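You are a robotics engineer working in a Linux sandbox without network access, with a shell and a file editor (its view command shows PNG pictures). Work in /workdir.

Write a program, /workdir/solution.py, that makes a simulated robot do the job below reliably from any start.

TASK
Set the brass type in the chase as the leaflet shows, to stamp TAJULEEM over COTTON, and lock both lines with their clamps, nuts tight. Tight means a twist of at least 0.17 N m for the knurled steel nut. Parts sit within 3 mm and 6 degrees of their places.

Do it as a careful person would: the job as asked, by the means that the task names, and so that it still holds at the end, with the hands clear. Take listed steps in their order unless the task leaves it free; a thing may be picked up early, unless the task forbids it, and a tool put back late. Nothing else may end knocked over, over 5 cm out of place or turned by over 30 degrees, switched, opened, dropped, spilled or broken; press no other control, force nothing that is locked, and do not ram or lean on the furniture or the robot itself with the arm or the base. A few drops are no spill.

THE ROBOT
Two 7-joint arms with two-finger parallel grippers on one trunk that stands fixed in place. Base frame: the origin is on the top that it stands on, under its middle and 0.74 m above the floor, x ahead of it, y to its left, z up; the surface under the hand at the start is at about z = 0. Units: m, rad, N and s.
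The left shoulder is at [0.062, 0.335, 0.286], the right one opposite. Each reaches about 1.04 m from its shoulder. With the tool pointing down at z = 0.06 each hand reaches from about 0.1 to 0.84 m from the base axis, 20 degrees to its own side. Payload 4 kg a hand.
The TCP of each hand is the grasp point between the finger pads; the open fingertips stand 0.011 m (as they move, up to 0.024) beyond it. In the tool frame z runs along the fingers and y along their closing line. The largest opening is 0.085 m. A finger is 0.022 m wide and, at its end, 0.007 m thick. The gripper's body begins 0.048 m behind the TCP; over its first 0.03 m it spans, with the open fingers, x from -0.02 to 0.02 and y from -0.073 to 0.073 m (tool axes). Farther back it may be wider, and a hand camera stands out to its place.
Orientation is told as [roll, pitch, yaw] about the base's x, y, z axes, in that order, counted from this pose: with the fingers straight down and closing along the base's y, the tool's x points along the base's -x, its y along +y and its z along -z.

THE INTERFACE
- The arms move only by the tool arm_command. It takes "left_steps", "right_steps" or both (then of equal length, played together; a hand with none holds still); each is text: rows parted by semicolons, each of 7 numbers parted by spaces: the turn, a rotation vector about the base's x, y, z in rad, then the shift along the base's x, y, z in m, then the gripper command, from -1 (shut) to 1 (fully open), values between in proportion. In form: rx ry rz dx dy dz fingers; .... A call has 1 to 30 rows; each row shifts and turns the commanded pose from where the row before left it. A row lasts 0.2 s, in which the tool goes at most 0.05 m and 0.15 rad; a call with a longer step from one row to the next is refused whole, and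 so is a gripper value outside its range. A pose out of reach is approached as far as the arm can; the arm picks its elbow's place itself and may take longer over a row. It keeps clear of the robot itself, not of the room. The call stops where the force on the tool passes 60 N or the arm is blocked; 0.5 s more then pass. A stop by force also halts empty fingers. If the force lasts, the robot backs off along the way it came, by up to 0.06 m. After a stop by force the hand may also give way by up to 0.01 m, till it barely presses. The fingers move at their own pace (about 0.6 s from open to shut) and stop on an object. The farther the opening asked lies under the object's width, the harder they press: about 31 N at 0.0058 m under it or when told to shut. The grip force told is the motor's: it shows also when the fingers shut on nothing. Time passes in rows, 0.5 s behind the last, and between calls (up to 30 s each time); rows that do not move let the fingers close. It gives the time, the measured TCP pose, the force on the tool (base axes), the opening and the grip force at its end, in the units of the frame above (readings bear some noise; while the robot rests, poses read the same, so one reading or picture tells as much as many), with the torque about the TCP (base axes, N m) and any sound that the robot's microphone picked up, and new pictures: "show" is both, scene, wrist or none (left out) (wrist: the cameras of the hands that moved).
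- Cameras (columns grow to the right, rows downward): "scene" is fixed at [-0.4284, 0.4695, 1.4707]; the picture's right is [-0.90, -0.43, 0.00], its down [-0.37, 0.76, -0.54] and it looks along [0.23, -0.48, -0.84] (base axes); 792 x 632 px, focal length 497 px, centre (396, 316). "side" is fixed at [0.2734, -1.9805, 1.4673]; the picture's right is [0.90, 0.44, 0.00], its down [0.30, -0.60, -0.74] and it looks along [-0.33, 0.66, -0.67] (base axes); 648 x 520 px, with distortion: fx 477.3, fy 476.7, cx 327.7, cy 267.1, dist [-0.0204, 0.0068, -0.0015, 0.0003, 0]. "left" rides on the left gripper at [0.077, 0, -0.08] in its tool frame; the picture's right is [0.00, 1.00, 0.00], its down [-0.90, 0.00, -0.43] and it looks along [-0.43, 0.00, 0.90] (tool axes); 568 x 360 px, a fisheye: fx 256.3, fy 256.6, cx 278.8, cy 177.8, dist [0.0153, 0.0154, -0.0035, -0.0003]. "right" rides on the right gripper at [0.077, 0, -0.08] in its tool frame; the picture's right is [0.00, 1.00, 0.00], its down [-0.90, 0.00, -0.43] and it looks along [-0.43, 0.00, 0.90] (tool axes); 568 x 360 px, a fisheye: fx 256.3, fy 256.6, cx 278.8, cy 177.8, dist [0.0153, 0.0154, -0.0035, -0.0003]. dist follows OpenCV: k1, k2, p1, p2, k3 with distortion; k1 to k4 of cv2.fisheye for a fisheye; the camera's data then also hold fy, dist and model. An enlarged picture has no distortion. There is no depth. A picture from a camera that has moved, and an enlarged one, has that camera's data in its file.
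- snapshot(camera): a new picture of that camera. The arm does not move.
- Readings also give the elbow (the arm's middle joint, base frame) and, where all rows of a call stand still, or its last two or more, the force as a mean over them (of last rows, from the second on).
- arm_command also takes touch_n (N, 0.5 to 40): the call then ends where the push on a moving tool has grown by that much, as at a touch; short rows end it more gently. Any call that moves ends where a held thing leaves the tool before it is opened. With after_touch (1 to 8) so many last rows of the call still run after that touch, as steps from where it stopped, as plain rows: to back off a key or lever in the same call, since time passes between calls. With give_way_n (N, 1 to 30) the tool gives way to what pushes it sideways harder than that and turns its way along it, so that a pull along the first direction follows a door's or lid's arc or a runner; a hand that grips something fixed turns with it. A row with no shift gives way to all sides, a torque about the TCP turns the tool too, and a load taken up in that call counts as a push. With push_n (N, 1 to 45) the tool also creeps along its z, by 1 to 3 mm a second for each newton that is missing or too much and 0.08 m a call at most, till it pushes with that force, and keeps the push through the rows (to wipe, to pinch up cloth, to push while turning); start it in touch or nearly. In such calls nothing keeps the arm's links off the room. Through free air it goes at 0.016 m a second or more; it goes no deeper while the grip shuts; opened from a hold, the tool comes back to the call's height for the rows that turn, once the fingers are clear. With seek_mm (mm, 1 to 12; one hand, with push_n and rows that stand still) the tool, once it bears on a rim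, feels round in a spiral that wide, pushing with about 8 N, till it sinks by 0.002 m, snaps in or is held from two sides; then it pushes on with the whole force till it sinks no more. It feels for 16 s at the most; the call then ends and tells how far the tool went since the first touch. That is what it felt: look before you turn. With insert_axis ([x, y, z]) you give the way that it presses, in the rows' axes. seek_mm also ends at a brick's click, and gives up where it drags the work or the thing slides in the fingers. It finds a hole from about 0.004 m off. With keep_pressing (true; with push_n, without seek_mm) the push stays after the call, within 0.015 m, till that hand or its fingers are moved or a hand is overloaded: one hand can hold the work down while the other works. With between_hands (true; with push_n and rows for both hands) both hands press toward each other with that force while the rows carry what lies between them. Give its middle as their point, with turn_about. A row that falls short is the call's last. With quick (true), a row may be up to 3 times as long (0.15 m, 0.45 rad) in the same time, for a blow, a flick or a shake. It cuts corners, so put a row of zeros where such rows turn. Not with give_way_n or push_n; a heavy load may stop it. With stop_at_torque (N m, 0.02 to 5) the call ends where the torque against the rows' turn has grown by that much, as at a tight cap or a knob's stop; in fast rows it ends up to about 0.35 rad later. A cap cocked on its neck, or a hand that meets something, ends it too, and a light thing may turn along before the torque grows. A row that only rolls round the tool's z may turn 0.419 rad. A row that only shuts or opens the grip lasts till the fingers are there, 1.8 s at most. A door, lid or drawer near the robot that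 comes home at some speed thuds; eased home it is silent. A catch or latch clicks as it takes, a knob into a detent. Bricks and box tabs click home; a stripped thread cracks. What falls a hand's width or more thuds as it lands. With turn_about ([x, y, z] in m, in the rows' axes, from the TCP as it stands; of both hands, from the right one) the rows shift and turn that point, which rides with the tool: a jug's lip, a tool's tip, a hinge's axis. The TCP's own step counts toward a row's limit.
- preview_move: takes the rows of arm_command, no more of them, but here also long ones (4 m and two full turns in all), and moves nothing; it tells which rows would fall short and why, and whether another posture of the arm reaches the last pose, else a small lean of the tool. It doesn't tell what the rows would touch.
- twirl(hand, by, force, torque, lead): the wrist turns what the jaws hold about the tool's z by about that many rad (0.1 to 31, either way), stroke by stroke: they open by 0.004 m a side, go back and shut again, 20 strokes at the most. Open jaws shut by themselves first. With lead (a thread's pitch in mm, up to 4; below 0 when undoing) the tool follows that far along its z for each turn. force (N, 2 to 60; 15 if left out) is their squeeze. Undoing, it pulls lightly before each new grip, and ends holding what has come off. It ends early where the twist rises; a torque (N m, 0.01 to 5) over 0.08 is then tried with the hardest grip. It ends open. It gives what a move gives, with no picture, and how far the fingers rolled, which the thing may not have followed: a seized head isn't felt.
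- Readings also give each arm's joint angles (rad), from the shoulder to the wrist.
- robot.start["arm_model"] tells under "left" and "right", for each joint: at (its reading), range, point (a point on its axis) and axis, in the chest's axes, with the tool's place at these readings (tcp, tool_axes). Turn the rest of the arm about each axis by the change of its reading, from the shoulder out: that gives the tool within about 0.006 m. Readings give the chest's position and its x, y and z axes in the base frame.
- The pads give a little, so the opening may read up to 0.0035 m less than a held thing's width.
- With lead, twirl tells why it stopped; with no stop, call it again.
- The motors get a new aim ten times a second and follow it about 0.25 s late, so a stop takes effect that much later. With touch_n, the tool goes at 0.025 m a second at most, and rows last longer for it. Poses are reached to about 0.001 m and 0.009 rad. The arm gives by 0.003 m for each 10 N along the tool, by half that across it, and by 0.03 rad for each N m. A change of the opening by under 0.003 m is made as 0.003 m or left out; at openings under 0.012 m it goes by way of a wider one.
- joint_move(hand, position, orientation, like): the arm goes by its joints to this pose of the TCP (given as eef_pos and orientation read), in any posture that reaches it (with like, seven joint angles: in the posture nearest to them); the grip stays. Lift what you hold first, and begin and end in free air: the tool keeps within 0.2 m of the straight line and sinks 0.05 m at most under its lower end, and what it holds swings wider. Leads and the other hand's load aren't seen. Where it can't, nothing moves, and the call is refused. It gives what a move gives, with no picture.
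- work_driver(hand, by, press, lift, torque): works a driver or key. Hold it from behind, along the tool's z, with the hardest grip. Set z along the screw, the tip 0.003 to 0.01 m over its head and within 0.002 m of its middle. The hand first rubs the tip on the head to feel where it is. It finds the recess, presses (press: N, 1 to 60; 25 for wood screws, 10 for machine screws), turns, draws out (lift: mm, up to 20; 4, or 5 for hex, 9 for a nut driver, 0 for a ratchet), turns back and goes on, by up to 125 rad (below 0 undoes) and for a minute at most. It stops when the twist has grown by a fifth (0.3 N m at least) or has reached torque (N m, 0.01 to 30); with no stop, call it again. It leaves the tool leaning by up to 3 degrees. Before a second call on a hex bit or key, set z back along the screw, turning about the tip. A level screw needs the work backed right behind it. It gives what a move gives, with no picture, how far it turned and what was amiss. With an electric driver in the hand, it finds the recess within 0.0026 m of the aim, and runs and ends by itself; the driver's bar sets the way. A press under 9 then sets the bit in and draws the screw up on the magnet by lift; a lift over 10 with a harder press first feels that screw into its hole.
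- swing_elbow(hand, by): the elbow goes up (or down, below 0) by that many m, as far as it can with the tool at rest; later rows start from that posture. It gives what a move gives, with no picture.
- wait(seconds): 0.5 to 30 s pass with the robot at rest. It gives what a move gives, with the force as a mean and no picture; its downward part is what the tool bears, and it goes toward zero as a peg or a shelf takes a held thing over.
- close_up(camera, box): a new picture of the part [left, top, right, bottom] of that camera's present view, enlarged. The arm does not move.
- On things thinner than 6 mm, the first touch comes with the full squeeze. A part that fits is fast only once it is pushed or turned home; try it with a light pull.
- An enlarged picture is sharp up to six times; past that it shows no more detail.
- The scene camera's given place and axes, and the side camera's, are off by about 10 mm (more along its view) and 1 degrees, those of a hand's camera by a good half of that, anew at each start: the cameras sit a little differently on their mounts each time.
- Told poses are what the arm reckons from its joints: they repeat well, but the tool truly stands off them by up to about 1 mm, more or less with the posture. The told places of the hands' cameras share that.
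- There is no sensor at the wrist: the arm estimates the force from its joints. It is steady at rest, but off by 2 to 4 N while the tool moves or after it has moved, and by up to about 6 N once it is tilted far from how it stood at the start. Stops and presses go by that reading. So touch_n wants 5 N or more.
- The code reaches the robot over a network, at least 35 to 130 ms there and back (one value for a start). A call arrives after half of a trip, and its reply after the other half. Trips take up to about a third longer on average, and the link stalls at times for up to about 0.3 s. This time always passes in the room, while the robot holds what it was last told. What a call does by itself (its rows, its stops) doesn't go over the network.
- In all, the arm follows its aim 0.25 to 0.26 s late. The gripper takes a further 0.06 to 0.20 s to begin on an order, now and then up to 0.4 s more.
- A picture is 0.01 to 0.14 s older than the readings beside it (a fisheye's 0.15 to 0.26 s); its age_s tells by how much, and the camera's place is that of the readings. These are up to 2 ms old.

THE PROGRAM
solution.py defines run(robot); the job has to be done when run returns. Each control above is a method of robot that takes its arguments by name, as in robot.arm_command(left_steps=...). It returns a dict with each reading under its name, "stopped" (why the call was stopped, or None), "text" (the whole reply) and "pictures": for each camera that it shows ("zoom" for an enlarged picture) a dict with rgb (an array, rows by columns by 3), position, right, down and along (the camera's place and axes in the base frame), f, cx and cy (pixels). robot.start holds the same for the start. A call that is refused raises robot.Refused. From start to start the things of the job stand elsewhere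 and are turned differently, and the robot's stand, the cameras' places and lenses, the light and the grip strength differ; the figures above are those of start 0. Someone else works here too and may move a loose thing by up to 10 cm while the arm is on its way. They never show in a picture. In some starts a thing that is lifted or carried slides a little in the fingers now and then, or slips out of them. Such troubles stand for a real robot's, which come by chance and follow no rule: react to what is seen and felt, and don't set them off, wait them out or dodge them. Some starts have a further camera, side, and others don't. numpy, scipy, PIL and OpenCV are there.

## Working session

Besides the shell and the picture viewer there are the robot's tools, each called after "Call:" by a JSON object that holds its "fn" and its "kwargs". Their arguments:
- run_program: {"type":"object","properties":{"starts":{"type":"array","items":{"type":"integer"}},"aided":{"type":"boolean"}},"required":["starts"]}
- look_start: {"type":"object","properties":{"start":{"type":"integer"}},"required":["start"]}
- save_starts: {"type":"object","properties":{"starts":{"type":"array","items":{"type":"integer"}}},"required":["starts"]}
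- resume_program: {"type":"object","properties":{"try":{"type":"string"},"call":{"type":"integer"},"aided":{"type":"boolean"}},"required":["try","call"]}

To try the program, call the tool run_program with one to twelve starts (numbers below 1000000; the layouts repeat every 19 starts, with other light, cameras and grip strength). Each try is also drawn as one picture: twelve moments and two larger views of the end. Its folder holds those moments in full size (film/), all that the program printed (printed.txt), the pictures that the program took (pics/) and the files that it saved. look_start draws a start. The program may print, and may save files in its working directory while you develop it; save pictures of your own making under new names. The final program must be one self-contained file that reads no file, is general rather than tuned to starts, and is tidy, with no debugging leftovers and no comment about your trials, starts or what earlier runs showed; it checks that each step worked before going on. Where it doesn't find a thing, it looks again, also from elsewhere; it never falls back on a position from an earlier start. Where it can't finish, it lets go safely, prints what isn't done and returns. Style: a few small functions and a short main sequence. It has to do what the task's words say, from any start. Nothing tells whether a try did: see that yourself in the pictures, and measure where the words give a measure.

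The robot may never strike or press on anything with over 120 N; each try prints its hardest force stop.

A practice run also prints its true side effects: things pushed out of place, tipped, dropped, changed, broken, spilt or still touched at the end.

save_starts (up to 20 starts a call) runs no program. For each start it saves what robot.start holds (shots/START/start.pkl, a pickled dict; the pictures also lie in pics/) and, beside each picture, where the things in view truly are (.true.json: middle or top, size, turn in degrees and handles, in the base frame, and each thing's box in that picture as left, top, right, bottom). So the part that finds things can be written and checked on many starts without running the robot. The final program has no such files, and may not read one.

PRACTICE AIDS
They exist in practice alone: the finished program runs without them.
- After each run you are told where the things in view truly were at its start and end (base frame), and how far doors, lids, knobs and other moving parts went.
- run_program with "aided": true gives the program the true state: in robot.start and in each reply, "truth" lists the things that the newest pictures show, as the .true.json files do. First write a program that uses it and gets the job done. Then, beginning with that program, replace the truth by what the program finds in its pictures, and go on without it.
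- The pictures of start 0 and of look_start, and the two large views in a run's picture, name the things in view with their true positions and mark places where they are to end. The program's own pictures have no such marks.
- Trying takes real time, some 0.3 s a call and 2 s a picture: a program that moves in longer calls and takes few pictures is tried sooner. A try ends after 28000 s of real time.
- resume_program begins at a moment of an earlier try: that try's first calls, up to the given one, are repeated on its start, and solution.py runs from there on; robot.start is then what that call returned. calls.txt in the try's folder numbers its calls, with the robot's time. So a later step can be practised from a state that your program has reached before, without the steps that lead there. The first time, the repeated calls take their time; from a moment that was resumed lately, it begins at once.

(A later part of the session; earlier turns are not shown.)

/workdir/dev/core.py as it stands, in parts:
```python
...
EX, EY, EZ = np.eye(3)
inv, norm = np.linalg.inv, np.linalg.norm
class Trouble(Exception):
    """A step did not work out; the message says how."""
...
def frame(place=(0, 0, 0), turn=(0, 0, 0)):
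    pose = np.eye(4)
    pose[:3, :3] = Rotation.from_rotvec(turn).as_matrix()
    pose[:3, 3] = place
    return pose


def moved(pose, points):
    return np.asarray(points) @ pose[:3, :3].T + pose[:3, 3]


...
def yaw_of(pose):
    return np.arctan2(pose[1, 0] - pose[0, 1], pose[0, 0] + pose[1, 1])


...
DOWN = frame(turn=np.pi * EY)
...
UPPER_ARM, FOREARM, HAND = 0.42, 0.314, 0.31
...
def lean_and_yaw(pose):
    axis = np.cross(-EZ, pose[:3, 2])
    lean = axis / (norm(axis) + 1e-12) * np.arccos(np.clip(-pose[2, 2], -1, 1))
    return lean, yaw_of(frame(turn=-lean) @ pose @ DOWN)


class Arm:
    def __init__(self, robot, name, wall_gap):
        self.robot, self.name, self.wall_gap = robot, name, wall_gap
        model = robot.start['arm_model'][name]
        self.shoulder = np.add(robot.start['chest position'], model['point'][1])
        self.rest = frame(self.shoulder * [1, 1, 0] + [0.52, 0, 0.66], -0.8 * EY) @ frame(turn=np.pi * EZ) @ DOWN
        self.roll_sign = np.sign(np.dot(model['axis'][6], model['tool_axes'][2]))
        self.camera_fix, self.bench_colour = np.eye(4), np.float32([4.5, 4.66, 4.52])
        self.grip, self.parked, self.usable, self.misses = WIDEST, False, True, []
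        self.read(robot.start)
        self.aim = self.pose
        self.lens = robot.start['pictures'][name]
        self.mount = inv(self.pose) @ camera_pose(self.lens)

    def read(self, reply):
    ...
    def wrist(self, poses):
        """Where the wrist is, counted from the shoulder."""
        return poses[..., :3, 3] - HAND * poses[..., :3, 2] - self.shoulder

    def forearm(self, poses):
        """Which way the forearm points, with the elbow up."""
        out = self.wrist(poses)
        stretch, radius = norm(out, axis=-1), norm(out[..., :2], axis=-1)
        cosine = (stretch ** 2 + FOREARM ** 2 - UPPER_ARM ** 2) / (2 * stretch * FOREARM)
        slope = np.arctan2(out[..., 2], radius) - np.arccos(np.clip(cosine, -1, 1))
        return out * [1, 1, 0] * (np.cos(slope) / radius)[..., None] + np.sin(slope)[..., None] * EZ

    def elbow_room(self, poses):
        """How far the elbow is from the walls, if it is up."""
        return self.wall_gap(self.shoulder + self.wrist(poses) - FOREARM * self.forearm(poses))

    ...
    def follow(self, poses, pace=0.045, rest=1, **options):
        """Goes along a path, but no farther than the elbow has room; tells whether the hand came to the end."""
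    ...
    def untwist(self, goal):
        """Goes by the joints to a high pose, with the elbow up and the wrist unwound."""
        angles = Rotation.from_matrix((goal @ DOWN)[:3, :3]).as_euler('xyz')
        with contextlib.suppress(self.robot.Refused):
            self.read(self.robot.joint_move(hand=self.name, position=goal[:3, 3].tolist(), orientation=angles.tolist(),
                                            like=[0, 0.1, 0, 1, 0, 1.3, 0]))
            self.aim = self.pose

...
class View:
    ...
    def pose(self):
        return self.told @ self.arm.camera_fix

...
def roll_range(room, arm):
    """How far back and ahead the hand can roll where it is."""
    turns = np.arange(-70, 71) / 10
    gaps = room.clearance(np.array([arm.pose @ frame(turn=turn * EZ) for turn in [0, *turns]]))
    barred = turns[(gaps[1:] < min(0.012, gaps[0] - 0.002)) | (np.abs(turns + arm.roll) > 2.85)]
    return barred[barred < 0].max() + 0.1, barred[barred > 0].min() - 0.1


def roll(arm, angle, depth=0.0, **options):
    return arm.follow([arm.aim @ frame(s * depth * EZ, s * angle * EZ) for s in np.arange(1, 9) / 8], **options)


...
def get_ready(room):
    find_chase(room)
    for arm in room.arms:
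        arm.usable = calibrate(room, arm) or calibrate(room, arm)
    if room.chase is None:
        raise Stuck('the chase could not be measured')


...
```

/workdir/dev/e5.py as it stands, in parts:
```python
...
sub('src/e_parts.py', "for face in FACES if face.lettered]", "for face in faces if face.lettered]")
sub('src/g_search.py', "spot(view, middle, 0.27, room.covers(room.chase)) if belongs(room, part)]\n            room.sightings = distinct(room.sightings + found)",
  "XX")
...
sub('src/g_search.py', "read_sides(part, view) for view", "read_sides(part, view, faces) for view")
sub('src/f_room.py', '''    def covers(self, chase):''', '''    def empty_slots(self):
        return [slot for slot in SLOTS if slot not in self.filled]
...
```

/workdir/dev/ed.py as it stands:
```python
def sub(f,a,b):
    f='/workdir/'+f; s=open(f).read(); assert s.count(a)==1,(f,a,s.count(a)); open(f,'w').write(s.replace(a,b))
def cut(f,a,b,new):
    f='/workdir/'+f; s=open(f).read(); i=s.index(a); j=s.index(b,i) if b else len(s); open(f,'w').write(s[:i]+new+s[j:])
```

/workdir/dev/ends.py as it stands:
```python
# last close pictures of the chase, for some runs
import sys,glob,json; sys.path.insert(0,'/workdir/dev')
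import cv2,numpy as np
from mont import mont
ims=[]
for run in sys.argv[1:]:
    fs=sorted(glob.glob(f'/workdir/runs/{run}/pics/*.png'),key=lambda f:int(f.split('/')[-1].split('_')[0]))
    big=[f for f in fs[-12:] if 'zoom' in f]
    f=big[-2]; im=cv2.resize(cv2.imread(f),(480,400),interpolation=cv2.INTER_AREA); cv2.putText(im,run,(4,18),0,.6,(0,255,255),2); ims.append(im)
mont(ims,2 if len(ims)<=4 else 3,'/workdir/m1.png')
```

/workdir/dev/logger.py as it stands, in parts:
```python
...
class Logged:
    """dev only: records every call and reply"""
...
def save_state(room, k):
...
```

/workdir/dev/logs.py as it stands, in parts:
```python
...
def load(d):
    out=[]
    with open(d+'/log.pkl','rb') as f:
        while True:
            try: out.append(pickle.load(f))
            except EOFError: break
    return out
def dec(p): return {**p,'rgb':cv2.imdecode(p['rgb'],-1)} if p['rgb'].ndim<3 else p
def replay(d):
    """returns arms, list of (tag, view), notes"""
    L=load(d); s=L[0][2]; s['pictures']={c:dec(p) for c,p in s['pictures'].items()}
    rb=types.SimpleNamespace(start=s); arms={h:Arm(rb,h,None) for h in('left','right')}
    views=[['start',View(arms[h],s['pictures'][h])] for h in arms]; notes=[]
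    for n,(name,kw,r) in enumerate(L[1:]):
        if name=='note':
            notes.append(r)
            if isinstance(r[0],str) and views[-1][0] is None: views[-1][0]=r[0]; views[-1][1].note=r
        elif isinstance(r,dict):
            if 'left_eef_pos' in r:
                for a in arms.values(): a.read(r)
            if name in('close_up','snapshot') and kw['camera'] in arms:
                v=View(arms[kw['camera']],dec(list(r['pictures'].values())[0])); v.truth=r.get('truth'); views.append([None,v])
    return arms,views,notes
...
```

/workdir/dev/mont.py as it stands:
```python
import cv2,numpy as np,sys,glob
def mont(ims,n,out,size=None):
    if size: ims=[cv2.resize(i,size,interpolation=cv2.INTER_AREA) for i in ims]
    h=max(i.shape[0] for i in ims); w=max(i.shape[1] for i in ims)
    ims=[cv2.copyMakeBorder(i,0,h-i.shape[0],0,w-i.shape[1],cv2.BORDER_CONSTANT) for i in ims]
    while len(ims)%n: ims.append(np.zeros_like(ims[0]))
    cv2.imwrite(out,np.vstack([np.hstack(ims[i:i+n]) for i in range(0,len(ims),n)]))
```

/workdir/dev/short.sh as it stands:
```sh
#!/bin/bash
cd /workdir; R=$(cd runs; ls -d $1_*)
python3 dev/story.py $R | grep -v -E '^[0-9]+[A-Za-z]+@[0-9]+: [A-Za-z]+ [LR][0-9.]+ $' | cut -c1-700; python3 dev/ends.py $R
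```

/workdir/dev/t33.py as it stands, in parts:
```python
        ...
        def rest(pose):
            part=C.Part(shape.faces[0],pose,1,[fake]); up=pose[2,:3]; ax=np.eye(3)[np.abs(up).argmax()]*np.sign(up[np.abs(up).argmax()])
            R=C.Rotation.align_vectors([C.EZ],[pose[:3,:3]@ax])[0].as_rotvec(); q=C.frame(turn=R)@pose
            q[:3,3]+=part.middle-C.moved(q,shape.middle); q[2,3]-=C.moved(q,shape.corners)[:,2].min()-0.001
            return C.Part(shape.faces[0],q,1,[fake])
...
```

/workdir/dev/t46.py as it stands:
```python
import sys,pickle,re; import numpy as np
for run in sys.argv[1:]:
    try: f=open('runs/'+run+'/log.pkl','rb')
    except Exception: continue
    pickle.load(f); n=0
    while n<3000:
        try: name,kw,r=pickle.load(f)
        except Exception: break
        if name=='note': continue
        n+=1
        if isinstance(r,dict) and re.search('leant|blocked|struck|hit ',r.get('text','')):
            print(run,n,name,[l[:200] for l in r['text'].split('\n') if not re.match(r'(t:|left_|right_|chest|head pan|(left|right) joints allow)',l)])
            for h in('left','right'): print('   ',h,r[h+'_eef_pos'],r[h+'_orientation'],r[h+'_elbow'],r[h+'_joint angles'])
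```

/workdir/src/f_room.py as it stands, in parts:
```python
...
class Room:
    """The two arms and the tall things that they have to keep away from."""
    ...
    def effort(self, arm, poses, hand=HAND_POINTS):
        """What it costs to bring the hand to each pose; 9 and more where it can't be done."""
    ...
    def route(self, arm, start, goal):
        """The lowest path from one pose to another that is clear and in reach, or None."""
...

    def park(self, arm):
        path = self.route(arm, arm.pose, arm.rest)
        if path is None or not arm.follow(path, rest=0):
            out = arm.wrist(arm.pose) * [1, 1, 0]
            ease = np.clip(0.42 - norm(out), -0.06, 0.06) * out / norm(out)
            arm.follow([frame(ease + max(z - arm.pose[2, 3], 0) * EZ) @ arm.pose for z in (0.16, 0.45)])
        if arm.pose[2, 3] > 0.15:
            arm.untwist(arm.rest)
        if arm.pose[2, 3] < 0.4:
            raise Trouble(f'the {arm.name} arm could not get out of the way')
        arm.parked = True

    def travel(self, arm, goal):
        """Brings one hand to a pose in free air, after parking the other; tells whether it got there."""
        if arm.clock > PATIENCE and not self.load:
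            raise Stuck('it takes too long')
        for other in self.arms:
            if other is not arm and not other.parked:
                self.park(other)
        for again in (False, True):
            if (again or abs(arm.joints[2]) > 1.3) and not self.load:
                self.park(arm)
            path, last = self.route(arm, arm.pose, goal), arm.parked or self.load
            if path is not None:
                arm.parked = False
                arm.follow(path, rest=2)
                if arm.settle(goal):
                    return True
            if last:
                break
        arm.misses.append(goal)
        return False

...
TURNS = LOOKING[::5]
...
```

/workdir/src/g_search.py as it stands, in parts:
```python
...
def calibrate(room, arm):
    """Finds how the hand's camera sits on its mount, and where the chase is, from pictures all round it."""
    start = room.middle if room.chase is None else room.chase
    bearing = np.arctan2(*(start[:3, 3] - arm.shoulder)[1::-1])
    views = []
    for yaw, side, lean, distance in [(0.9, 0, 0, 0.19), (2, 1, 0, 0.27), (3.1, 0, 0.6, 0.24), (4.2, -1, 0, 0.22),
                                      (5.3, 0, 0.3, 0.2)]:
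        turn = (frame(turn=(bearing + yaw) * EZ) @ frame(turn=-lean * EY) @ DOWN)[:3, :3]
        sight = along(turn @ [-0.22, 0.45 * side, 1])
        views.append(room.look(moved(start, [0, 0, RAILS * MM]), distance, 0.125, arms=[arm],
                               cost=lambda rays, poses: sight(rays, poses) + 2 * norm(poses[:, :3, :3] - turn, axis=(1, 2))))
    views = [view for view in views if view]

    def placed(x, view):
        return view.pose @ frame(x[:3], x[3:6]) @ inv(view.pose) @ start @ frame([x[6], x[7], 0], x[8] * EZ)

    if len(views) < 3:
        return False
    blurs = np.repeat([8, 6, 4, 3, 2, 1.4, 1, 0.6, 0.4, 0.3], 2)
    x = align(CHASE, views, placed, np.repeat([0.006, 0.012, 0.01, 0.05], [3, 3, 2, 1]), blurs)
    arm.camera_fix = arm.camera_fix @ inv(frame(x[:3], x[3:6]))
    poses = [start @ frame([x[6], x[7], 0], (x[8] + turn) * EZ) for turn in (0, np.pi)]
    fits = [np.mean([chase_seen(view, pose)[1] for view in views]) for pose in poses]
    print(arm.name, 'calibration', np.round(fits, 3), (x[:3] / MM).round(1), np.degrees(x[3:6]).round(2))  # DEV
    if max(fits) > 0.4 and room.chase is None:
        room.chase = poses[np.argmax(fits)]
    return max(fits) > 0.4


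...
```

Call:
{"fn": "run_program", "kwargs": {"starts": [134,136,141,147,148,138]}}

```text
start 134: the program ran to its end; ended at 1638 s after 1256 calls; force stops 0; side effects: none; picture: runs/053_start134/film.png
truly, at the start (base frame, m): brass t letter middle [0.263, -0.104, 0.012], turned -68.0 degrees; brass a letter middle [0.733, -0.13, 0.012], turned -79.0 degrees; brass j letter middle [0.192, 0.074, 0.012], turned 24.0 degrees; brass u letter middle [0.643, -0.029, 0.02], turned -76.0 degrees; brass l letter middle [0.388, -0.139, 0.012], turned 62.0 degrees; brass e letter middle [0.515, -0.116, 0.012], turned 152.0 degrees; brass e letter middle [0.535, -0.272, 0.012], turned 68.0 degrees; brass m letter middle [0.095, -0.101, 0.012], turned -169.0 degrees; blue wedge clamp middle [0.173, 0.181, 0.01], turned 109.0 degrees; blank spacer middle [0.275, -0.205, 0.01], turned 127.0 degrees; brass c letter middle [0.046, -0.137, 0.012], turned 147.0 degrees; brass o letter middle [0.438, -0.115, 0.012], turned 144.0 degrees; brass t letter middle [0.161, -0.097, 0.011], turned 6.0 degrees; brass t letter middle [0.249, 0.081, 0.012], turned -10.0 degrees; brass o letter middle [0.131, -0.189, 0.012], turned -163.0 degrees; brass n letter middle [0.669, 0.074, 0.012], turned 91.0 degrees
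truly, at the end (base frame, m): brass t letter middle [0.45, 0.031, 0.02], turned 0.0 degrees; brass a letter middle [0.435, 0.031, 0.02], turned 0.0 degrees; brass j letter middle [0.421, 0.031, 0.02], turned 0.0 degrees; brass u letter middle [0.407, 0.031, 0.02], turned 0.0 degrees; brass l letter middle [0.393, 0.032, 0.02], turned 0.0 degrees; brass e letter middle [0.367, 0.032, 0.02], turned 0.0 degrees; brass e letter middle [0.38, 0.032, 0.02], turned 0.0 degrees; brass m letter middle [0.351, 0.031, 0.02], turned 0.0 degrees; blue wedge clamp middle [0.312, -0.02, 0.018], turned 0.0 degrees; blank spacer middle [0.451, -0.021, 0.018], turned 180.0 degrees; brass c letter middle [0.438, -0.021, 0.02], turned 0.0 degrees; brass o letter middle [0.377, -0.021, 0.02], turned 180.0 degrees; brass t letter middle [0.392, -0.021, 0.02], turned 0.0 degrees; brass t letter middle [0.406, -0.02, 0.02], turned 0.0 degrees; brass o letter middle [0.422, -0.021, 0.02], turned 0.0 degrees; brass n letter middle [0.36, -0.021, 0.02], turned 0.0 degrees

start 136: the program ran to its end; ended at 1775 s after 1226 calls; force stops 0; side effects: none; picture: runs/053_start136/film.png
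truly, at the start (base frame, m): brass t letter middle [0.257, -0.143, 0.012], turned -104.0 degrees; brass a letter middle [0.313, -0.288, 0.02], turned -105.0 degrees; brass j letter middle [0.447, 0.068, 0.012], turned -71.0 degrees; brass u letter middle [0.44, -0.148, 0.012], turned -36.0 degrees; brass l letter middle [0.234, 0.05, 0.012], turned -148.0 degrees; brass e letter middle [0.161, -0.314, 0.012], turned 116.0 degrees; brass e letter middle [0.411, -0.327, 0.007], turned -34.0 degrees; brass m letter middle [0.476, -0.002, 0.012], turned -180.0 degrees; blue wedge clamp middle [0.197, -0.238, 0.01], turned -21.0 degrees; blank spacer middle [0.252, 0.003, 0.01], turned 16.0 degrees; brass c letter middle [0.24, -0.091, 0.012], turned -171.0 degrees; brass o letter middle [0.093, -0.432, 0.012], turned 117.0 degrees; brass t letter middle [0.255, 0.145, 0.007], turned -32.0 degrees; brass t letter middle [0.306, -0.498, 0.012], turned 33.0 degrees; brass o letter middle [0.438, 0.164, 0.012], turned 128.0 degrees; brass n letter middle [0.422, -0.542, 0.012], turned -64.0 degrees
truly, at the end (base frame, m): brass t letter middle [0.329, -0.156, 0.02], turned -90.0 degrees; brass a letter middle [0.381, -0.184, 0.02], turned -90.0 degrees; brass j letter middle [0.381, -0.17, 0.02], turned -90.0 degrees; brass u letter middle [0.381, -0.156, 0.02], turned -90.0 degrees; brass l letter middle [0.381, -0.142, 0.02], turned -90.0 degrees; brass e letter middle [0.381, -0.13, 0.02], turned -90.0 degrees; brass e letter middle [0.381, -0.116, 0.02], turned -90.0 degrees; brass m letter middle [0.381, -0.1, 0.02], turned -90.0 degrees; blue wedge clamp middle [0.329, -0.061, 0.018], turned -90.0 degrees; blank spacer middle [0.329, -0.096, 0.018], turned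 -90.0 degrees; brass c letter middle [0.329, -0.187, 0.02], turned -90.0 degrees; brass o letter middle [0.329, -0.126, 0.02], turned 90.0 degrees; brass t letter middle [0.329, -0.142, 0.02], turned -90.0 degrees; brass t letter middle [0.381, -0.199, 0.02], turned -90.0 degrees; brass o letter middle [0.329, -0.171, 0.02], turned 90.0 degrees; brass n letter middle [0.329, -0.109, 0.02], turned -90.0 degrees

start 141: the program ran to its end; ended at 1804 s after 1222 calls; force stops 0; side effects: none; picture: runs/053_start141/film.png
truly, at the start (base frame, m): brass t letter middle [0.24, -0.25, 0.012], turned 15.0 degrees; brass a letter middle [0.273, -0.096, 0.012], turned 54.0 degrees; brass j letter middle [0.438, -0.034, 0.012], turned 96.0 degrees; brass u letter middle [0.437, -0.35, 0.012], turned 166.0 degrees; brass l letter middle [0.431, 0.107, 0.012], turned -130.0 degrees; brass e letter middle [0.455, -0.483, 0.012], turned 118.0 degrees; brass e letter middle [0.229, -0.48, 0.012], turned -23.0 degrees; brass m letter middle [0.15, 0.087, 0.012], turned 150.0 degrees; blue wedge clamp middle [0.111, 0.004, 0.01], turned -114.0 degrees; blank spacer middle [0.436, -0.2, 0.01], turned -169.0 degrees; brass c letter middle [0.539, 0.243, 0.012], turned -96.0 degrees; brass o letter middle [0.435, -0.265, 0.012], turned -123.0 degrees; brass t letter middle [0.322, 0.31, 0.012], turned 119.0 degrees; brass t letter middle [0.122, -0.208, 0.012], turned -149.0 degrees; brass o letter middle [0.441, -0.129, 0.012], turned 125.0 degrees; brass n letter middle [0.163, -0.368, 0.012], turned -99.0 degrees
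truly, at the end (base frame, m): brass t letter middle [0.381, -0.199, 0.02], turned -90.0 degrees; brass a letter middle [0.381, -0.184, 0.02], turned -90.0 degrees; brass j letter middle [0.381, -0.17, 0.02], turned -90.0 degrees; brass u letter middle [0.381, -0.157, 0.02], turned -90.0 degrees; brass l letter middle [0.382, -0.143, 0.02], turned -90.0 degrees; brass e letter middle [0.382, -0.13, 0.02], turned -90.0 degrees; brass e letter middle [0.382, -0.117, 0.02], turned -90.0 degrees; brass m letter middle [0.382, -0.1, 0.02], turned -90.0 degrees; blue wedge clamp middle [0.382, -0.061, 0.018], turned -91.0 degrees; blank spacer middle [0.33, -0.096, 0.018], turned 90.0 degrees; brass c letter middle [0.329, -0.187, 0.02], turned -90.0 degrees; brass o letter middle [0.329, -0.171, 0.02], turned -90.0 degrees; brass t letter middle [0.329, -0.156, 0.02], turned -90.0 degrees; brass t letter middle [0.329, -0.142, 0.02], turned -90.0 degrees; brass o letter middle [0.33, -0.126, 0.02], turned 90.0 degrees; brass n letter middle [0.329, -0.11, 0.02], turned 90.0 degrees

start 147: the program ran to its end; ended at 1972 s after 1376 calls; force stops 0; side effects: none; picture: runs/053_start147/film.png
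truly, at the start (base frame, m): brass t letter middle [0.461, 0.099, 0.012], turned 22.0 degrees; brass a letter middle [0.374, 0.091, 0.012], turned 48.0 degrees; brass u letter middle [0.266, -0.133, 0.012], turned 5.0 degrees; brass l letter middle [0.063, 0.034, 0.021], turned -159.0 degrees; brass e letter middle [0.526, -0.13, 0.012], turned -18.0 degrees; brass e letter middle [0.634, 0.014, 0.02], turned 80.0 degrees; brass m letter middle [0.277, 0.103, 0.012], turned 10.0 degrees; blue wedge clamp middle [0.279, -0.266, 0.01], turned 152.0 degrees; blank spacer middle [0.228, 0.093, 0.01], turned -140.0 degrees; brass c letter middle [0.115, -0.142, 0.012], turned -112.0 degrees; brass o letter middle [0.52, 0.106, 0.012], turned -76.0 degrees; brass t letter middle [0.043, -0.209, 0.012], turned 151.0 degrees; brass t letter middle [0.635, -0.251, 0.012], turned -27.0 degrees; brass o letter middle [0.217, -0.107, 0.012], turned -63.0 degrees; brass n letter middle [0.655, -0.101, 0.011], turned -167.0 degrees; blank spacer middle [0.357, -0.105, 0.01], turned 90.0 degrees
truly, at the end (base frame, m): brass t letter middle [0.405, -0.02, 0.02], turned 0.0 degrees; brass a letter middle [0.433, 0.031, 0.02], turned 0.0 degrees; brass j letter middle [0.419, 0.031, 0.02], turned 0.0 degrees; brass u letter middle [0.406, 0.031, 0.02], turned 0.0 degrees; brass l letter middle [0.392, 0.032, 0.02], turned 0.0 degrees; brass e letter middle [0.379, 0.032, 0.02], turned 0.0 degrees; brass e letter middle [0.366, 0.032, 0.02], turned 0.0 degrees; brass m letter middle [0.349, 0.032, 0.02], turned 0.0 degrees; blue wedge clamp middle [0.311, -0.02, 0.018], turned 0.0 degrees; blank spacer middle [0.345, -0.02, 0.018], turned 180.0 degrees; brass c letter middle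 [0.436, -0.021, 0.02], turned 0.0 degrees; brass o letter middle [0.375, -0.021, 0.02], turned 180.0 degrees; brass t letter middle [0.448, 0.031, 0.02], turned 0.0 degrees; brass t letter middle [0.391, -0.021, 0.02], turned 0.0 degrees; brass o letter middle [0.42, -0.021, 0.02], turned 0.0 degrees; brass n letter middle [0.359, -0.02, 0.02], turned 180.0 degrees

start 148: the program ran to its end; ended at 1488 s after 1103 calls; force stops 0; side effects: none; picture: runs/053_start148/film.png
truly, at the start (base frame, m): brass t letter middle [0.745, -0.163, 0.012], turned 25.0 degrees; brass a letter middle [0.446, -0.256, 0.012], turned -84.0 degrees; brass j letter middle [0.173, -0.072, 0.023], turned 178.0 degrees; brass u letter middle [0.633, -0.147, 0.012], turned 26.0 degrees; brass l letter middle [0.331, -0.199, 0.012], turned 0.0 degrees; brass e letter middle [0.653, -0.106, 0.012], turned -17.0 degrees; brass e letter middle [0.723, 0.149, 0.012], turned -64.0 degrees; brass m letter middle [0.289, 0.102, 0.012], turned 74.0 degrees; blue wedge clamp middle [0.19, -0.139, 0.01], turned -71.0 degrees; blank spacer middle [0.248, -0.164, 0.01], turned 132.0 degrees; brass c letter middle [0.112, -0.069, 0.022], turned 155.0 degrees; brass o letter middle [0.467, -0.076, 0.012], turned -10.0 degrees; brass t letter middle [0.38, -0.106, 0.012], turned 24.0 degrees; brass t letter middle [0.407, -0.161, 0.012], turned -13.0 degrees; brass o letter middle [0.547, -0.097, 0.012], turned 60.0 degrees; brass n letter middle [0.46, 0.113, 0.012], turned -60.0 degrees
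truly, at the end (base frame, m): brass t letter middle [0.406, -0.021, 0.02], turned 0.0 degrees; brass a letter middle [0.435, 0.031, 0.02], turned 0.0 degrees; brass j letter middle [0.421, 0.031, 0.02], turned 0.0 degrees; brass u letter middle [0.407, 0.031, 0.02], turned 0.0 degrees; brass l letter middle [0.393, 0.031, 0.02], turned 0.0 degrees; brass e letter middle [0.38, 0.031, 0.02], turned 0.0 degrees; brass e letter middle [0.367, 0.031, 0.02], turned 0.0 degrees; brass m letter middle [0.351, 0.031, 0.02], turned 0.0 degrees; blue wedge clamp middle [0.311, 0.031, 0.018], turned 0.0 degrees; blank spacer middle [0.451, -0.021, 0.018], turned 0.0 degrees; brass c letter middle [0.438, -0.021, 0.02], turned 0.0 degrees; brass o letter middle [0.377, -0.021, 0.02], turned 0.0 degrees; brass t letter middle [0.45, 0.031, 0.02], turned 0.0 degrees; brass t letter middle [0.392, -0.021, 0.02], turned 0.0 degrees; brass o letter middle [0.422, -0.021, 0.02], turned 180.0 degrees; brass n letter middle [0.36, -0.021, 0.02], turned 0.0 degrees

start 138: the program ran to its end; ended at 1691 s after 1205 calls; force stops 0; side effects: none; picture: runs/053_start138/film.png
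truly, at the start (base frame, m): brass t letter middle [0.44, -0.092, 0.012], turned 98.0 degrees; brass a letter middle [0.438, 0.052, 0.012], turned -56.0 degrees; brass j letter middle [0.22, 0.266, 0.012], turned -105.0 degrees; brass u letter middle [0.264, 0.104, 0.012], turned 9.0 degrees; brass l letter middle [0.439, 0.287, 0.012], turned 40.0 degrees; brass e letter middle [0.238, -0.292, 0.012], turned 165.0 degrees; brass e letter middle [0.244, -0.109, 0.012], turned 24.0 degrees; brass m letter middle [0.306, 0.289, 0.02], turned 176.0 degrees; blue wedge clamp middle [0.446, 0.206, 0.01], turned 72.0 degrees; blank spacer middle [0.265, 0.022, 0.01], turned -72.0 degrees; brass c letter middle [0.254, 0.144, 0.012], turned -128.0 degrees; brass o letter middle [0.184, -0.092, 0.012], turned 23.0 degrees; brass t letter middle [0.152, 0.268, 0.012], turned 63.0 degrees; brass t letter middle [0.13, 0.018, 0.012], turned 68.0 degrees; brass o letter middle [0.226, 0.191, 0.012], turned 29.0 degrees; brass n letter middle [0.197, 0.125, 0.012], turned -92.0 degrees
truly, at the end (base frame, m): brass t letter middle [0.329, 0.058, 0.02], turned -90.0 degrees; brass a letter middle [0.381, 0.015, 0.02], turned -90.0 degrees; brass j letter middle [0.381, 0.029, 0.02], turned -90.0 degrees; brass u letter middle [0.381, 0.043, 0.02], turned -90.0 degrees; brass l letter middle [0.381, 0.057, 0.02], turned -90.0 degrees; brass e letter middle [0.381, 0.07, 0.02], turned -90.0 degrees; brass e letter middle [0.382, 0.083, 0.02], turned -90.0 degrees; brass m letter middle [0.381, 0.099, 0.02], turned -90.0 degrees; blue wedge clamp middle [0.381, 0.138, 0.018], turned -90.0 degrees; blank spacer middle [0.329, -0.001, 0.018], turned -90.0 degrees; brass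 c letter middle [0.329, 0.012, 0.02], turned -90.0 degrees; brass o letter middle [0.329, 0.073, 0.02], turned 90.0 degrees; brass t letter middle [0.381, 0.0, 0.02], turned -90.0 degrees; brass t letter middle [0.329, 0.044, 0.02], turned -90.0 degrees; brass o letter middle [0.329, 0.028, 0.02], turned 90.0 degrees; brass n letter middle [0.329, 0.09, 0.02], turned -90.0 degrees
```

```bash
cd /workdir; dev/short.sh 053; python3 dev/t46.py $(cd runs; ls -d 053*); python3 dev/t47.py $(cd runs; ls -d 053*); grep -c -E 'elbow stop' runs/053*/printed.txt; grep -h -E 'locked|Stopped|Out of' runs/053*/printed.txt
```

```text
## 053_start134 lcal0.451 rcal0.525 
4L@180: L shift R0.9 L R1.1 
11T@430: T shift L1.1 T L0.9 
12T@486: block>T shift L2.0 T L0.9 
14N@634: N L1.2 !fingers are empty; loc0.28 N L1.3 
20call@: Both lines are locked.
## 053_start136 lcal0.591 rcal0.561 
0T@28: T shift R1.4 T R1.1 
5E@221: E shift L1.4 E L0.9 
6E@279: block>M block>E shift R3.4 E R0.9 
12T@499: block block>T shift R3.0 T R1.0 
13O@577: O shift R2.5 !O is no longer where it was; loc0.36 [0.28 @-62,47,24] O shift R3.0 O R1.0 
20call@: Both lines are locked.
## 053_start138 lcal0.603 rcal0.518 
0T@28: T shift R2.1 T R1.2 
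2J@132: J R0.8 !fingers are empty; loc0.54 [0.46 @13,26,18] shift R2.2 loc0.3 J shift R3.6 J R1.2 
7M@369: M shift R1.7 M R0.7 
11T@511: T shift R0.9 T R1.0 
16clamp@680: clamp shift R1.0 clamp R1.5 
18nut@770: nut shift L2.4 nut L0.6 
20call@: Both lines are locked.
## 053_start141 lcal0.583 rcal0.581 
2J@112: J shift L0.7 J L1.1 
4L@201: L shift R1.0 L R1.1 
6E@284: E shift R1.7 E R1.2 
10O@434: O shift R1.5 O R1.0 
13O@552: O shift L1.1 O L0.7 
14N@605: N shift R2.7 N R1.1 
16clamp@698: clamp shift L1.5 clamp L1.5 
19nut@986: nut shift R1.2 nut R0.6 
20call@: Both lines are locked.
## 053_start147 lcal0.562 rcal0.575 
0T@36: T shift L1.4 T L1.1 
2J@160: J shift R1.6 J R1.0 
4L@250: L shift-NONE !there is no way to take hold of L; loc0.23 L shift-NONE drag right 1.29 [0.1 1.  0. ] [-0.56  0.   -0.83] [ 0.83 -0.   -0.56] !there is no way to take hold of L; loc0.32 L shift-NONE drag right 1.31 [0.1 1.  0. ] [-0.4  -0.4  -0.83] [ 0.75  0.38 -0.55] !there is no way to take hold of L; loc0.25 block>L shift R5.1 L shift R2.3 L R1.6 
11T@660: T shift L0.9 T L1.0 
14N@778: block>0 block>N shift R1.9 N R0.9 
20call@: Both lines are locked.
## 053_start148 lcal0.482 rcal0.551 
8spacer@305: spacer R1.9 !spacer is no longer where it was; loc0.29 spacer L2.0 
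20call@: Both lines are locked.
053_start147 22 arm_command ['the left upper arm leant on something, up to 52 N', 'hardest press of base, trunk or arm so far: 51 N']
    left [0.5097, 0.2275, 0.4856] [0.36, 0.408, -2.549] [0.0721, 0.3861, 0.703] [1.621, -0.148, 1.189, 1.473, 0.274, 1.201, -0.949]
    right [0.5766, -0.3346, 0.6597] [0.0, 0.799, 3.14] [0.091, -0.3359, 0.7048] [-0.012, 0.073, 0.005, 0.923, -0.01, 1.346, 0.012]
053_start147 23 swing_elbow ['left hand out of reach, approached as far as the arm can: row 1', 'the left upper arm leant on something, up to 54 N', 'hardest press of base, trunk or arm so far: 54 N']
    left [0.5099, 0.2275, 0.4853] [0.361, 0.41, -2.545] [0.0721, 0.3861, 0.703] [1.618, -0.148, 1.183, 1.477, 0.278, 1.199, -0.955]
    right [0.5766, -0.3345, 0.6598] [0.0, 0.799, 3.14] [0.091, -0.3359, 0.7048] [-0.012, 0.073, 0.003, 0.923, -0.01, 1.346, 0.012]
053_start147 24 arm_command ['the left upper arm leant on something, up to 51 N', 'hardest press of base, trunk or arm so far: 54 N']
    left [0.5393, 0.2213, 0.4861] [0.365, 0.407, -2.547] [0.074, 0.286, 0.7041] [1.499, 0.093, 1.417, 1.403, -0.134, 1.185, -0.613]
    right [0.5767, -0.3341, 0.66] [0.002, 0.799, 3.14] [0.091, -0.3359, 0.7048] [-0.012, 0.073, 0.005, 0.923, -0.009, 1.346, 0.012]
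053_start134 end shoulder [0.061 0.335 0.286] mid [ 0.376 -0.008] min gap 0.069 n<.08: 1 at 500 swing 0.07 yaw -0.0 [0.41 0.13 0.43]
053_start136 acr shoulder [0.062 0.335 0.286] mid [ 0.344 -0.116] min gap 0.103 n<.08: 0 at 828 swing 0.16 yaw -0.1 [0.42 0.35 0.1 ]
053_start138 acr shoulder [0.065 0.332 0.286] mid [0.352 0.078] min gap 0.235 n<.08: 0 at 370 swing 0.36 yaw -0.5 [0.34 0.35 0.1 ]
053_start141 acr shoulder [0.06  0.335 0.286] mid [ 0.36 -0.11] min gap 0.156 n<.08: 0 at 16 swing 0.03 yaw -0.3 [0.51 0.21 0.51]
053_start147 end shoulder [0.063 0.334 0.286] mid [0.364 0.02 ] min gap 0.074 n<.08: 1 at 22 swing 0.22 yaw -0.3 [0.51 0.23 0.49]
053_start148 end shoulder [0.06  0.335 0.286] mid [0.37  0.008] min gap 0.092 n<.08: 0 at 56 swing 0.02 yaw -0.1 [0.34 0.12 0.43]
2855 411 [-0.83 -0.31 -0.21 -0.19 -0.14 -0.05  0.1 ] [-0.299 -0.102 -0.047 -0.028  0.013  0.084  0.231]
swing [-0.92 -0.52 -0.15  0.31  0.85  0.97  1.26]
runs/053_start134/printed.txt:1
runs/053_start136/printed.txt:0
runs/053_start138/printed.txt:0
runs/053_start141/printed.txt:0
runs/053_start147/printed.txt:1
runs/053_start148/printed.txt:0
Both lines are locked.
Both lines are locked.
Both lines are locked.
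Both lines are locked.
Both lines are locked.
Both lines are locked.
```

View /workdir/m1.png

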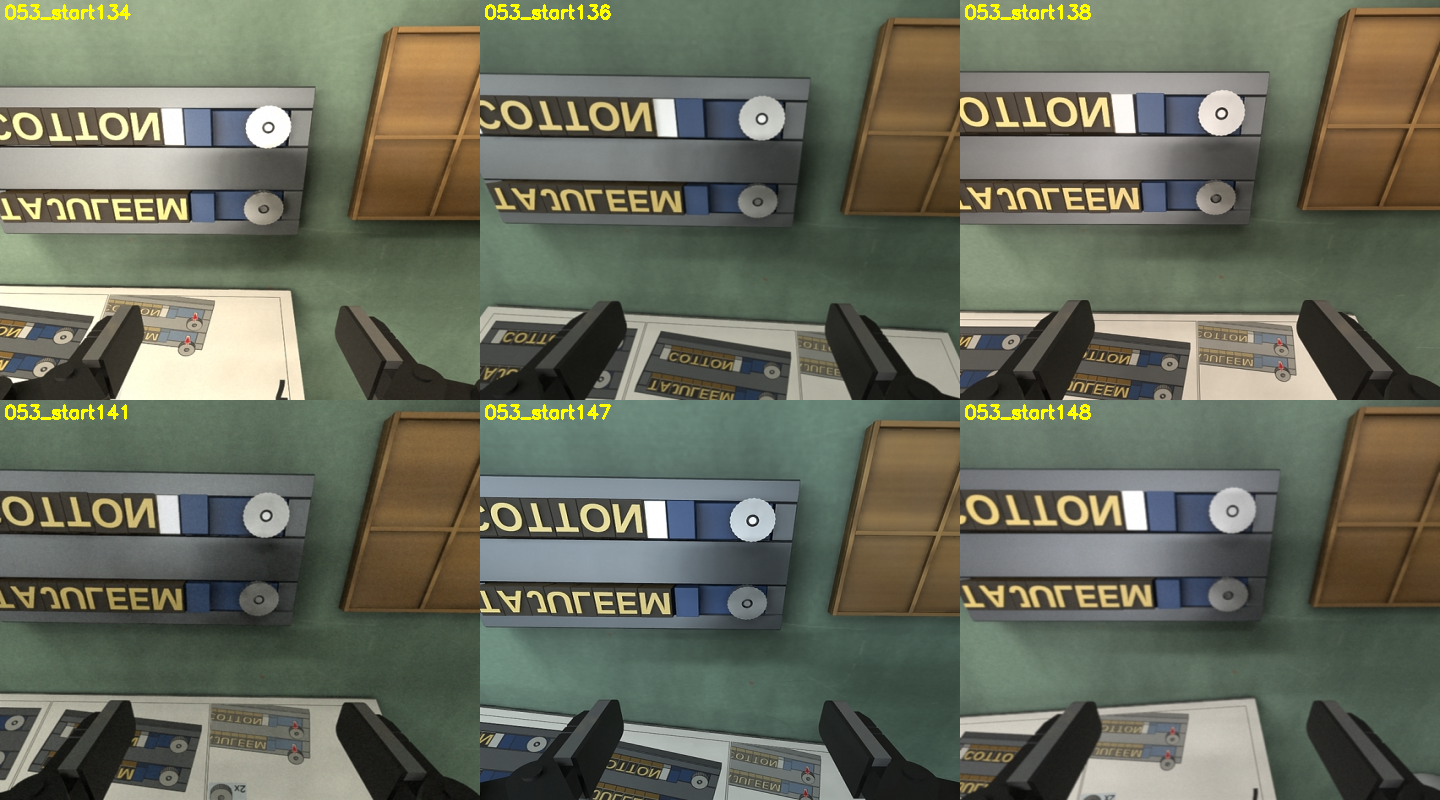

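```bash
cd /workdir; cat > dev/t54.py <<'E'
import sys; sys.path.insert(0,'/workdir/dev')
from logs import *
f=open('runs/'+sys.argv[1]+'/log.pkl','rb'); s=pickle.load(f)[2]; s['pictures']={c:dec(p) for c,p in s['pictures'].items()}
a=Arm(types.SimpleNamespace(start=s),'left',None); n=0
print(a.pose[:3,3].round(2),a.elbow,a.joints)
while n<int(sys.argv[3]):
    name,kw,r=pickle.load(f)
    if name=='note': continue
    n+=1
    if isinstance(r,dict) and 'left_elbow' in r and n>=int(sys.argv[2]):
        a.read(r); w=a.wrist(a.pose); top=a.shoulder+w-FOREARM*a.forearm(a.pose)
        print(n,name[:5],len(kw.get('left_steps','').split(';')) if 'left_steps' in kw else '-','tcp',a.pose[:3,3].round(2),'wrist',w.round(2),'r %.2f'%norm(w[:2]),'gap %.3f %.3f'%(0.445-a.elbow[1],0.445-top[1]),np.round(a.joints[:3],2))
E
python3 dev/t54.py 053_start147 1 28;  python3 dev/t54.py 053_start134 494 504; python3 - <<'E'
import sys,glob; sys.path.insert(0,'/workdir/dev')
from logs import *
for d in sorted(glob.glob('runs/04[358]*')+glob.glob('runs/05[13]*')):
    try: f=open(d+'/log.pkl','rb')
    except: continue
    while True:
        try: name,kw,r=pickle.load(f)
        except Exception: break
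        if name=='note' and r[0]=='state':
            m,l,c=r[3]['room']; print(d,((inv(c)@m)[:2,3]*1e3).round(),round(yaw_of(inv(c)@m),3),c[:2,3].round(3),round(yaw_of(c),3)); break
E
```

```text
[0.46 0.03 0.25] [0.2299 0.2231 0.655 ] [0.588, 0.501, -0.094, 1.374, 0.047, 1.271, 2.457]
3 arm_c 11 tcp [0.46 0.03 0.31] wrist [ 0.4  -0.31  0.34] r 0.50 gap 0.243 0.226 [0.77 0.46 0.22]
4 arm_c 9 tcp [0.46 0.03 0.35] wrist [ 0.4  -0.31  0.38] r 0.50 gap 0.262 0.224 [0.9  0.47 0.44]
6 arm_c - tcp [0.46 0.03 0.35] wrist [ 0.4  -0.31  0.38] r 0.50 gap 0.262 0.225 [0.9  0.47 0.44]
8 arm_c - tcp [0.46 0.03 0.35] wrist [ 0.4  -0.31  0.38] r 0.50 gap 0.262 0.224 [0.89 0.47 0.44]
9 joint - tcp [0.46 0.03 0.35] wrist [ 0.4  -0.31  0.38] r 0.50 gap 0.262 0.225 [0.89 0.47 0.44]
10 arm_c 21 tcp [0.4  0.02 0.12] wrist [ 0.34 -0.32  0.15] r 0.46 gap 0.247 0.265 [ 0.64  0.58 -0.15]
12 arm_c 10 tcp [ 0.47 -0.01  0.18] wrist [ 0.41 -0.34  0.2 ] r 0.53 gap 0.284 0.271 [0.76 0.64 0.13]
14 arm_c 11 tcp [ 0.4  -0.03  0.14] wrist [ 0.4  -0.43  0.15] r 0.59 gap 0.373 0.333 [0.99 0.83 0.38]
16 arm_c 11 tcp [ 0.33 -0.07  0.14] wrist [ 0.26 -0.4   0.16] r 0.48 gap 0.368 0.306 [1.4  0.65 0.67]
18 arm_c 10 tcp [0.36 0.01 0.14] wrist [ 0.3  -0.25  0.15] r 0.39 gap 0.325 0.222 [1.31 0.54 0.88]
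19 arm_c 4 tcp [0.36 0.02 0.14] wrist [ 0.3  -0.22  0.15] r 0.37 gap 0.323 0.209 [1.28 0.54 0.93]
21 arm_c 6 tcp [0.45 0.15 0.35] wrist [ 0.29 -0.13  0.35] r 0.32 gap 0.132 0.116 [1.57 0.03 1.22]
22 arm_c 4 tcp [0.51 0.23 0.49] wrist [ 0.29 -0.08  0.47] r 0.30 gap 0.059 0.108 [ 1.62 -0.15  1.19]
23 swing - tcp [0.51 0.23 0.49] wrist [ 0.29 -0.08  0.47] r 0.30 gap 0.059 0.108 [ 1.62 -0.15  1.18]
24 arm_c 1 tcp [0.54 0.22 0.49] wrist [ 0.32 -0.09  0.47] r 0.33 gap 0.159 0.116 [1.5  0.09 1.42]
25 arm_c 2 tcp [0.57 0.21 0.49] wrist [ 0.35 -0.1   0.47] r 0.36 gap 0.210 0.124 [1.24 0.24 1.32]
26 joint - tcp [0.58 0.33 0.66] wrist [ 0.3  -0.    0.59] r 0.30 gap 0.110 0.111 [0.02 0.09 0.04]
27 arm_c - tcp [0.58 0.33 0.66] wrist [ 0.3  -0.    0.59] r 0.30 gap 0.110 0.111 [0.02 0.09 0.04]
[0.53 0.1  0.25] [0.3   0.295 0.63 ] [0.169, 0.621, -0.524, 1.251, 0.304, 1.344, 2.463]
494 arm_c 4 tcp [ 0.24 -0.08  0.2 ] wrist [ 0.13 -0.41  0.22] r 0.43 gap 0.282 0.266 [1.53 0.4  0.38]
495 arm_c 2 tcp [ 0.28 -0.02  0.26] wrist [ 0.15 -0.36  0.27] r 0.39 gap 0.219 0.205 [1.5  0.25 0.42]
496 arm_c 2 tcp [0.33 0.03 0.32] wrist [ 0.17 -0.31  0.32] r 0.35 gap 0.162 0.154 [1.46 0.11 0.45]
497 arm_c 1 tcp [0.35 0.05 0.35] wrist [ 0.18 -0.28  0.35] r 0.33 gap 0.136 0.132 [1.43 0.04 0.47]
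498 arm_c 1 tcp [0.37 0.08 0.37] wrist [ 0.19 -0.26  0.37] r 0.32 gap 0.113 0.114 [ 1.4  -0.01  0.48]
499 arm_c 1 tcp [0.39 0.11 0.4 ] wrist [ 0.2  -0.23  0.4 ] r 0.30 gap 0.096 0.102 [ 1.37 -0.05  0.5 ]
500 arm_c 1 tcp [0.41 0.13 0.43] wrist [ 0.21 -0.21  0.42] r 0.29 gap 0.082 0.094 [ 1.33 -0.09  0.52]
501 arm_c 1 tcp [0.44 0.1  0.43] wrist [ 0.24 -0.23  0.42] r 0.33 gap 0.127 0.122 [1.3  0.02 0.56]
502 arm_c 2 tcp [0.45 0.09 0.45] wrist [ 0.25 -0.25  0.44] r 0.35 gap 0.149 0.137 [1.27 0.08 0.57]
503 joint - tcp [0.58 0.34 0.66] wrist [ 0.3  -0.    0.59] r 0.30 gap 0.112 0.110 [0.06 0.08 0.1 ]
504 arm_c 1 tcp [0.57 0.32 0.64] wrist [ 0.29 -0.02  0.57] r 0.29 gap 0.111 0.111 [0.1  0.03 0.06]
runs/043_start13 [ 0. -7.] -0.003 [0.355 0.18 ] -1.568
runs/043_start14 [7. 3.] 0.001 [0.369 0.005] -0.001
runs/043_start15 [1. 4.] 0.002 [0.369 0.006] -0.002
runs/043_start33 [-4. 11.] 0.002 [0.368 0.005] -0.002
runs/043_start52 [-4. 12.] 0.007 [0.37  0.004] -0.007
runs/045_start13 [ 0. -7.] -0.003 [0.355 0.18 ] -1.568
runs/045_start14 [-1. -9.] 0.001 [0.369 0.005] -0.001
runs/045_start16 [  1. -10.] -0.0 [0.354 0.181] -1.571
runs/045_start17 [ 2. -2.] 0.002 [0.354 0.08 ] -1.573
runs/045_start18 [-3. -1.] -0.002 [0.355 0.081] -1.569
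runs/045_start34 [-14.  -9.] 0.004 [0.37  0.005] -0.004
runs/048_start14 [-1. -9.] 0.001 [0.369 0.005] -0.001
runs/051_start115 [-9. -1.] -0.001 [0.369 0.005] 0.001
runs/051_start117 [ 4. -3.] -0.003 [ 0.355 -0.12 ] -1.568
runs/051_start122 [-15.   2.] -0.0 [ 0.354 -0.119] -1.571
runs/051_start128 [5. 2.] -0.002 [0.369 0.006] 0.002
runs/051_start129 [-2. -4.] -0.0 [0.37  0.004] 0.0
runs/051_start131 [3. 5.] -0.004 [0.355 0.081] -1.567
runs/053_start134 [  7. -13.] 0.003 [0.37  0.005] -0.003
runs/053_start136 [ -2. -11.] -0.003 [ 0.355 -0.118] -1.567
runs/053_start138 [ 2. -4.] 0.002 [0.356 0.08 ] -1.573
runs/053_start141 [-8.  4.] -0.001 [ 0.356 -0.118] -1.57
runs/053_start147 [-4. 15.] -0.002 [0.368 0.005] 0.002
runs/053_start148 [1. 3.] 0.002 [0.369 0.005] -0.002
```

```bash
cd /workdir; cat > /tmp/e.py <<'E'
import sys; sys.path.insert(0,'/workdir/dev')
from ed import *
cut('src/f_room.py','''    def park(self, arm):''','''    def travel(self, arm, goal):''','''    def park(self, arm):
        """Takes a hand up to its rest. By a wall the arm first rises unfolded, so that the elbow doesn't swing out."""
        out = arm.wrist(arm.pose) * [1, 1, 0]
        radius, out = norm(out), out / norm(out)
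        raised = frame([*(arm.shoulder + 0.43 * out)[:2], 0.45], lean_and_yaw(arm.pose)[1] * EZ) @ DOWN
        for goal in (raised if arm.elbow_room(arm.rest) < 0.2 else arm.rest, arm.rest):
            path = self.route(arm, arm.pose, goal)
            if path is None or not arm.follow(path, rest=0):
                print('park eases', self.robot.n, path is None)  # DEV
                ease = np.clip(0.42 - radius, -0.06, 0.06) * out
                arm.follow([frame(ease + max(z - arm.pose[2, 3], 0) * EZ) @ arm.pose for z in (0.16, 0.45)])
            if arm.pose[2, 3] > 0.15:
                arm.untwist(arm.rest)
            if arm.pose[2, 3] > 0.5:
                break
        arm.parked = arm.pose[2, 3] > 0.4
        if not arm.parked:
            raise Trouble(f'the {arm.name} arm could not get out of the way')

''')
sub('src/g_search.py','''        room.chase = poses[np.argmax(fits)]
''','''        room.middle, room.chase = poses[0], poses[np.argmax(fits)]
''')
E
python3 /tmp/e.py; sed -n '/def park/,/def travel/p' src/f_room.py | tail -5; python3 - <<'E'
import sys,glob; sys.path.insert(0,'/workdir/dev')
from logs import *
tot=0
for d in sorted(glob.glob('runs/045*')+glob.glob('runs/05[13]*')):
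    for name,kw,r in load(d):
        if name=='joint_move':
            tot+=1
            if not isinstance(r,dict): print(d,r[:200])
            elif norm(np.subtract(r[kw['hand']+'_eef_pos'],kw['position']))>0.01: print(d,'short',r['text'][:200])
print(tot)
E
cat > dev/parktest.py <<'E'
def run(robot):
    room = Room(Logged(robot)); get_ready(room); save_state(room, 0)
    arm, rng = room.arms[0], np.random.default_rng(int(abs(room.arms[0].shoulder[0]) * 1e5))
    done = 0
    while done < 26:
        pose = TURNS[rng.integers(len(TURNS))].copy()
        pose[:3, 3] = moved(room.middle, [rng.uniform(-0.45, 0.35), rng.uniform(-0.3, 0.2), rng.choice([0.085, 0.1, 0.1, 0.3])])
        if room.effort(arm, pose[None])[0] > 4: continue
        done += 1
        try:
            ok = room.travel(arm, pose)
            if ok and done % 2:
                lo, hi = roll_range(room, arm); roll(arm, rng.choice([lo, hi]) * 0.7)
            n, t, j = room.robot.n, arm.clock, np.round(arm.joints, 1)
            room.park(arm)
            print(done, ok, pose[:3, 3].round(2), j, 'calls', n, room.robot.n, round(arm.clock - t), arm.pose[:3, 3].round(2))
        except Trouble as e: print('trouble', e)
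E
dev/build.sh parktest.py
```

```text
        arm.parked = arm.pose[2, 3] > 0.4
        if not arm.parked:
            raise Trouble(f'the {arm.name} arm could not get out of the way')

    def travel(self, arm, goal):
366
1854 dev/core.py
```

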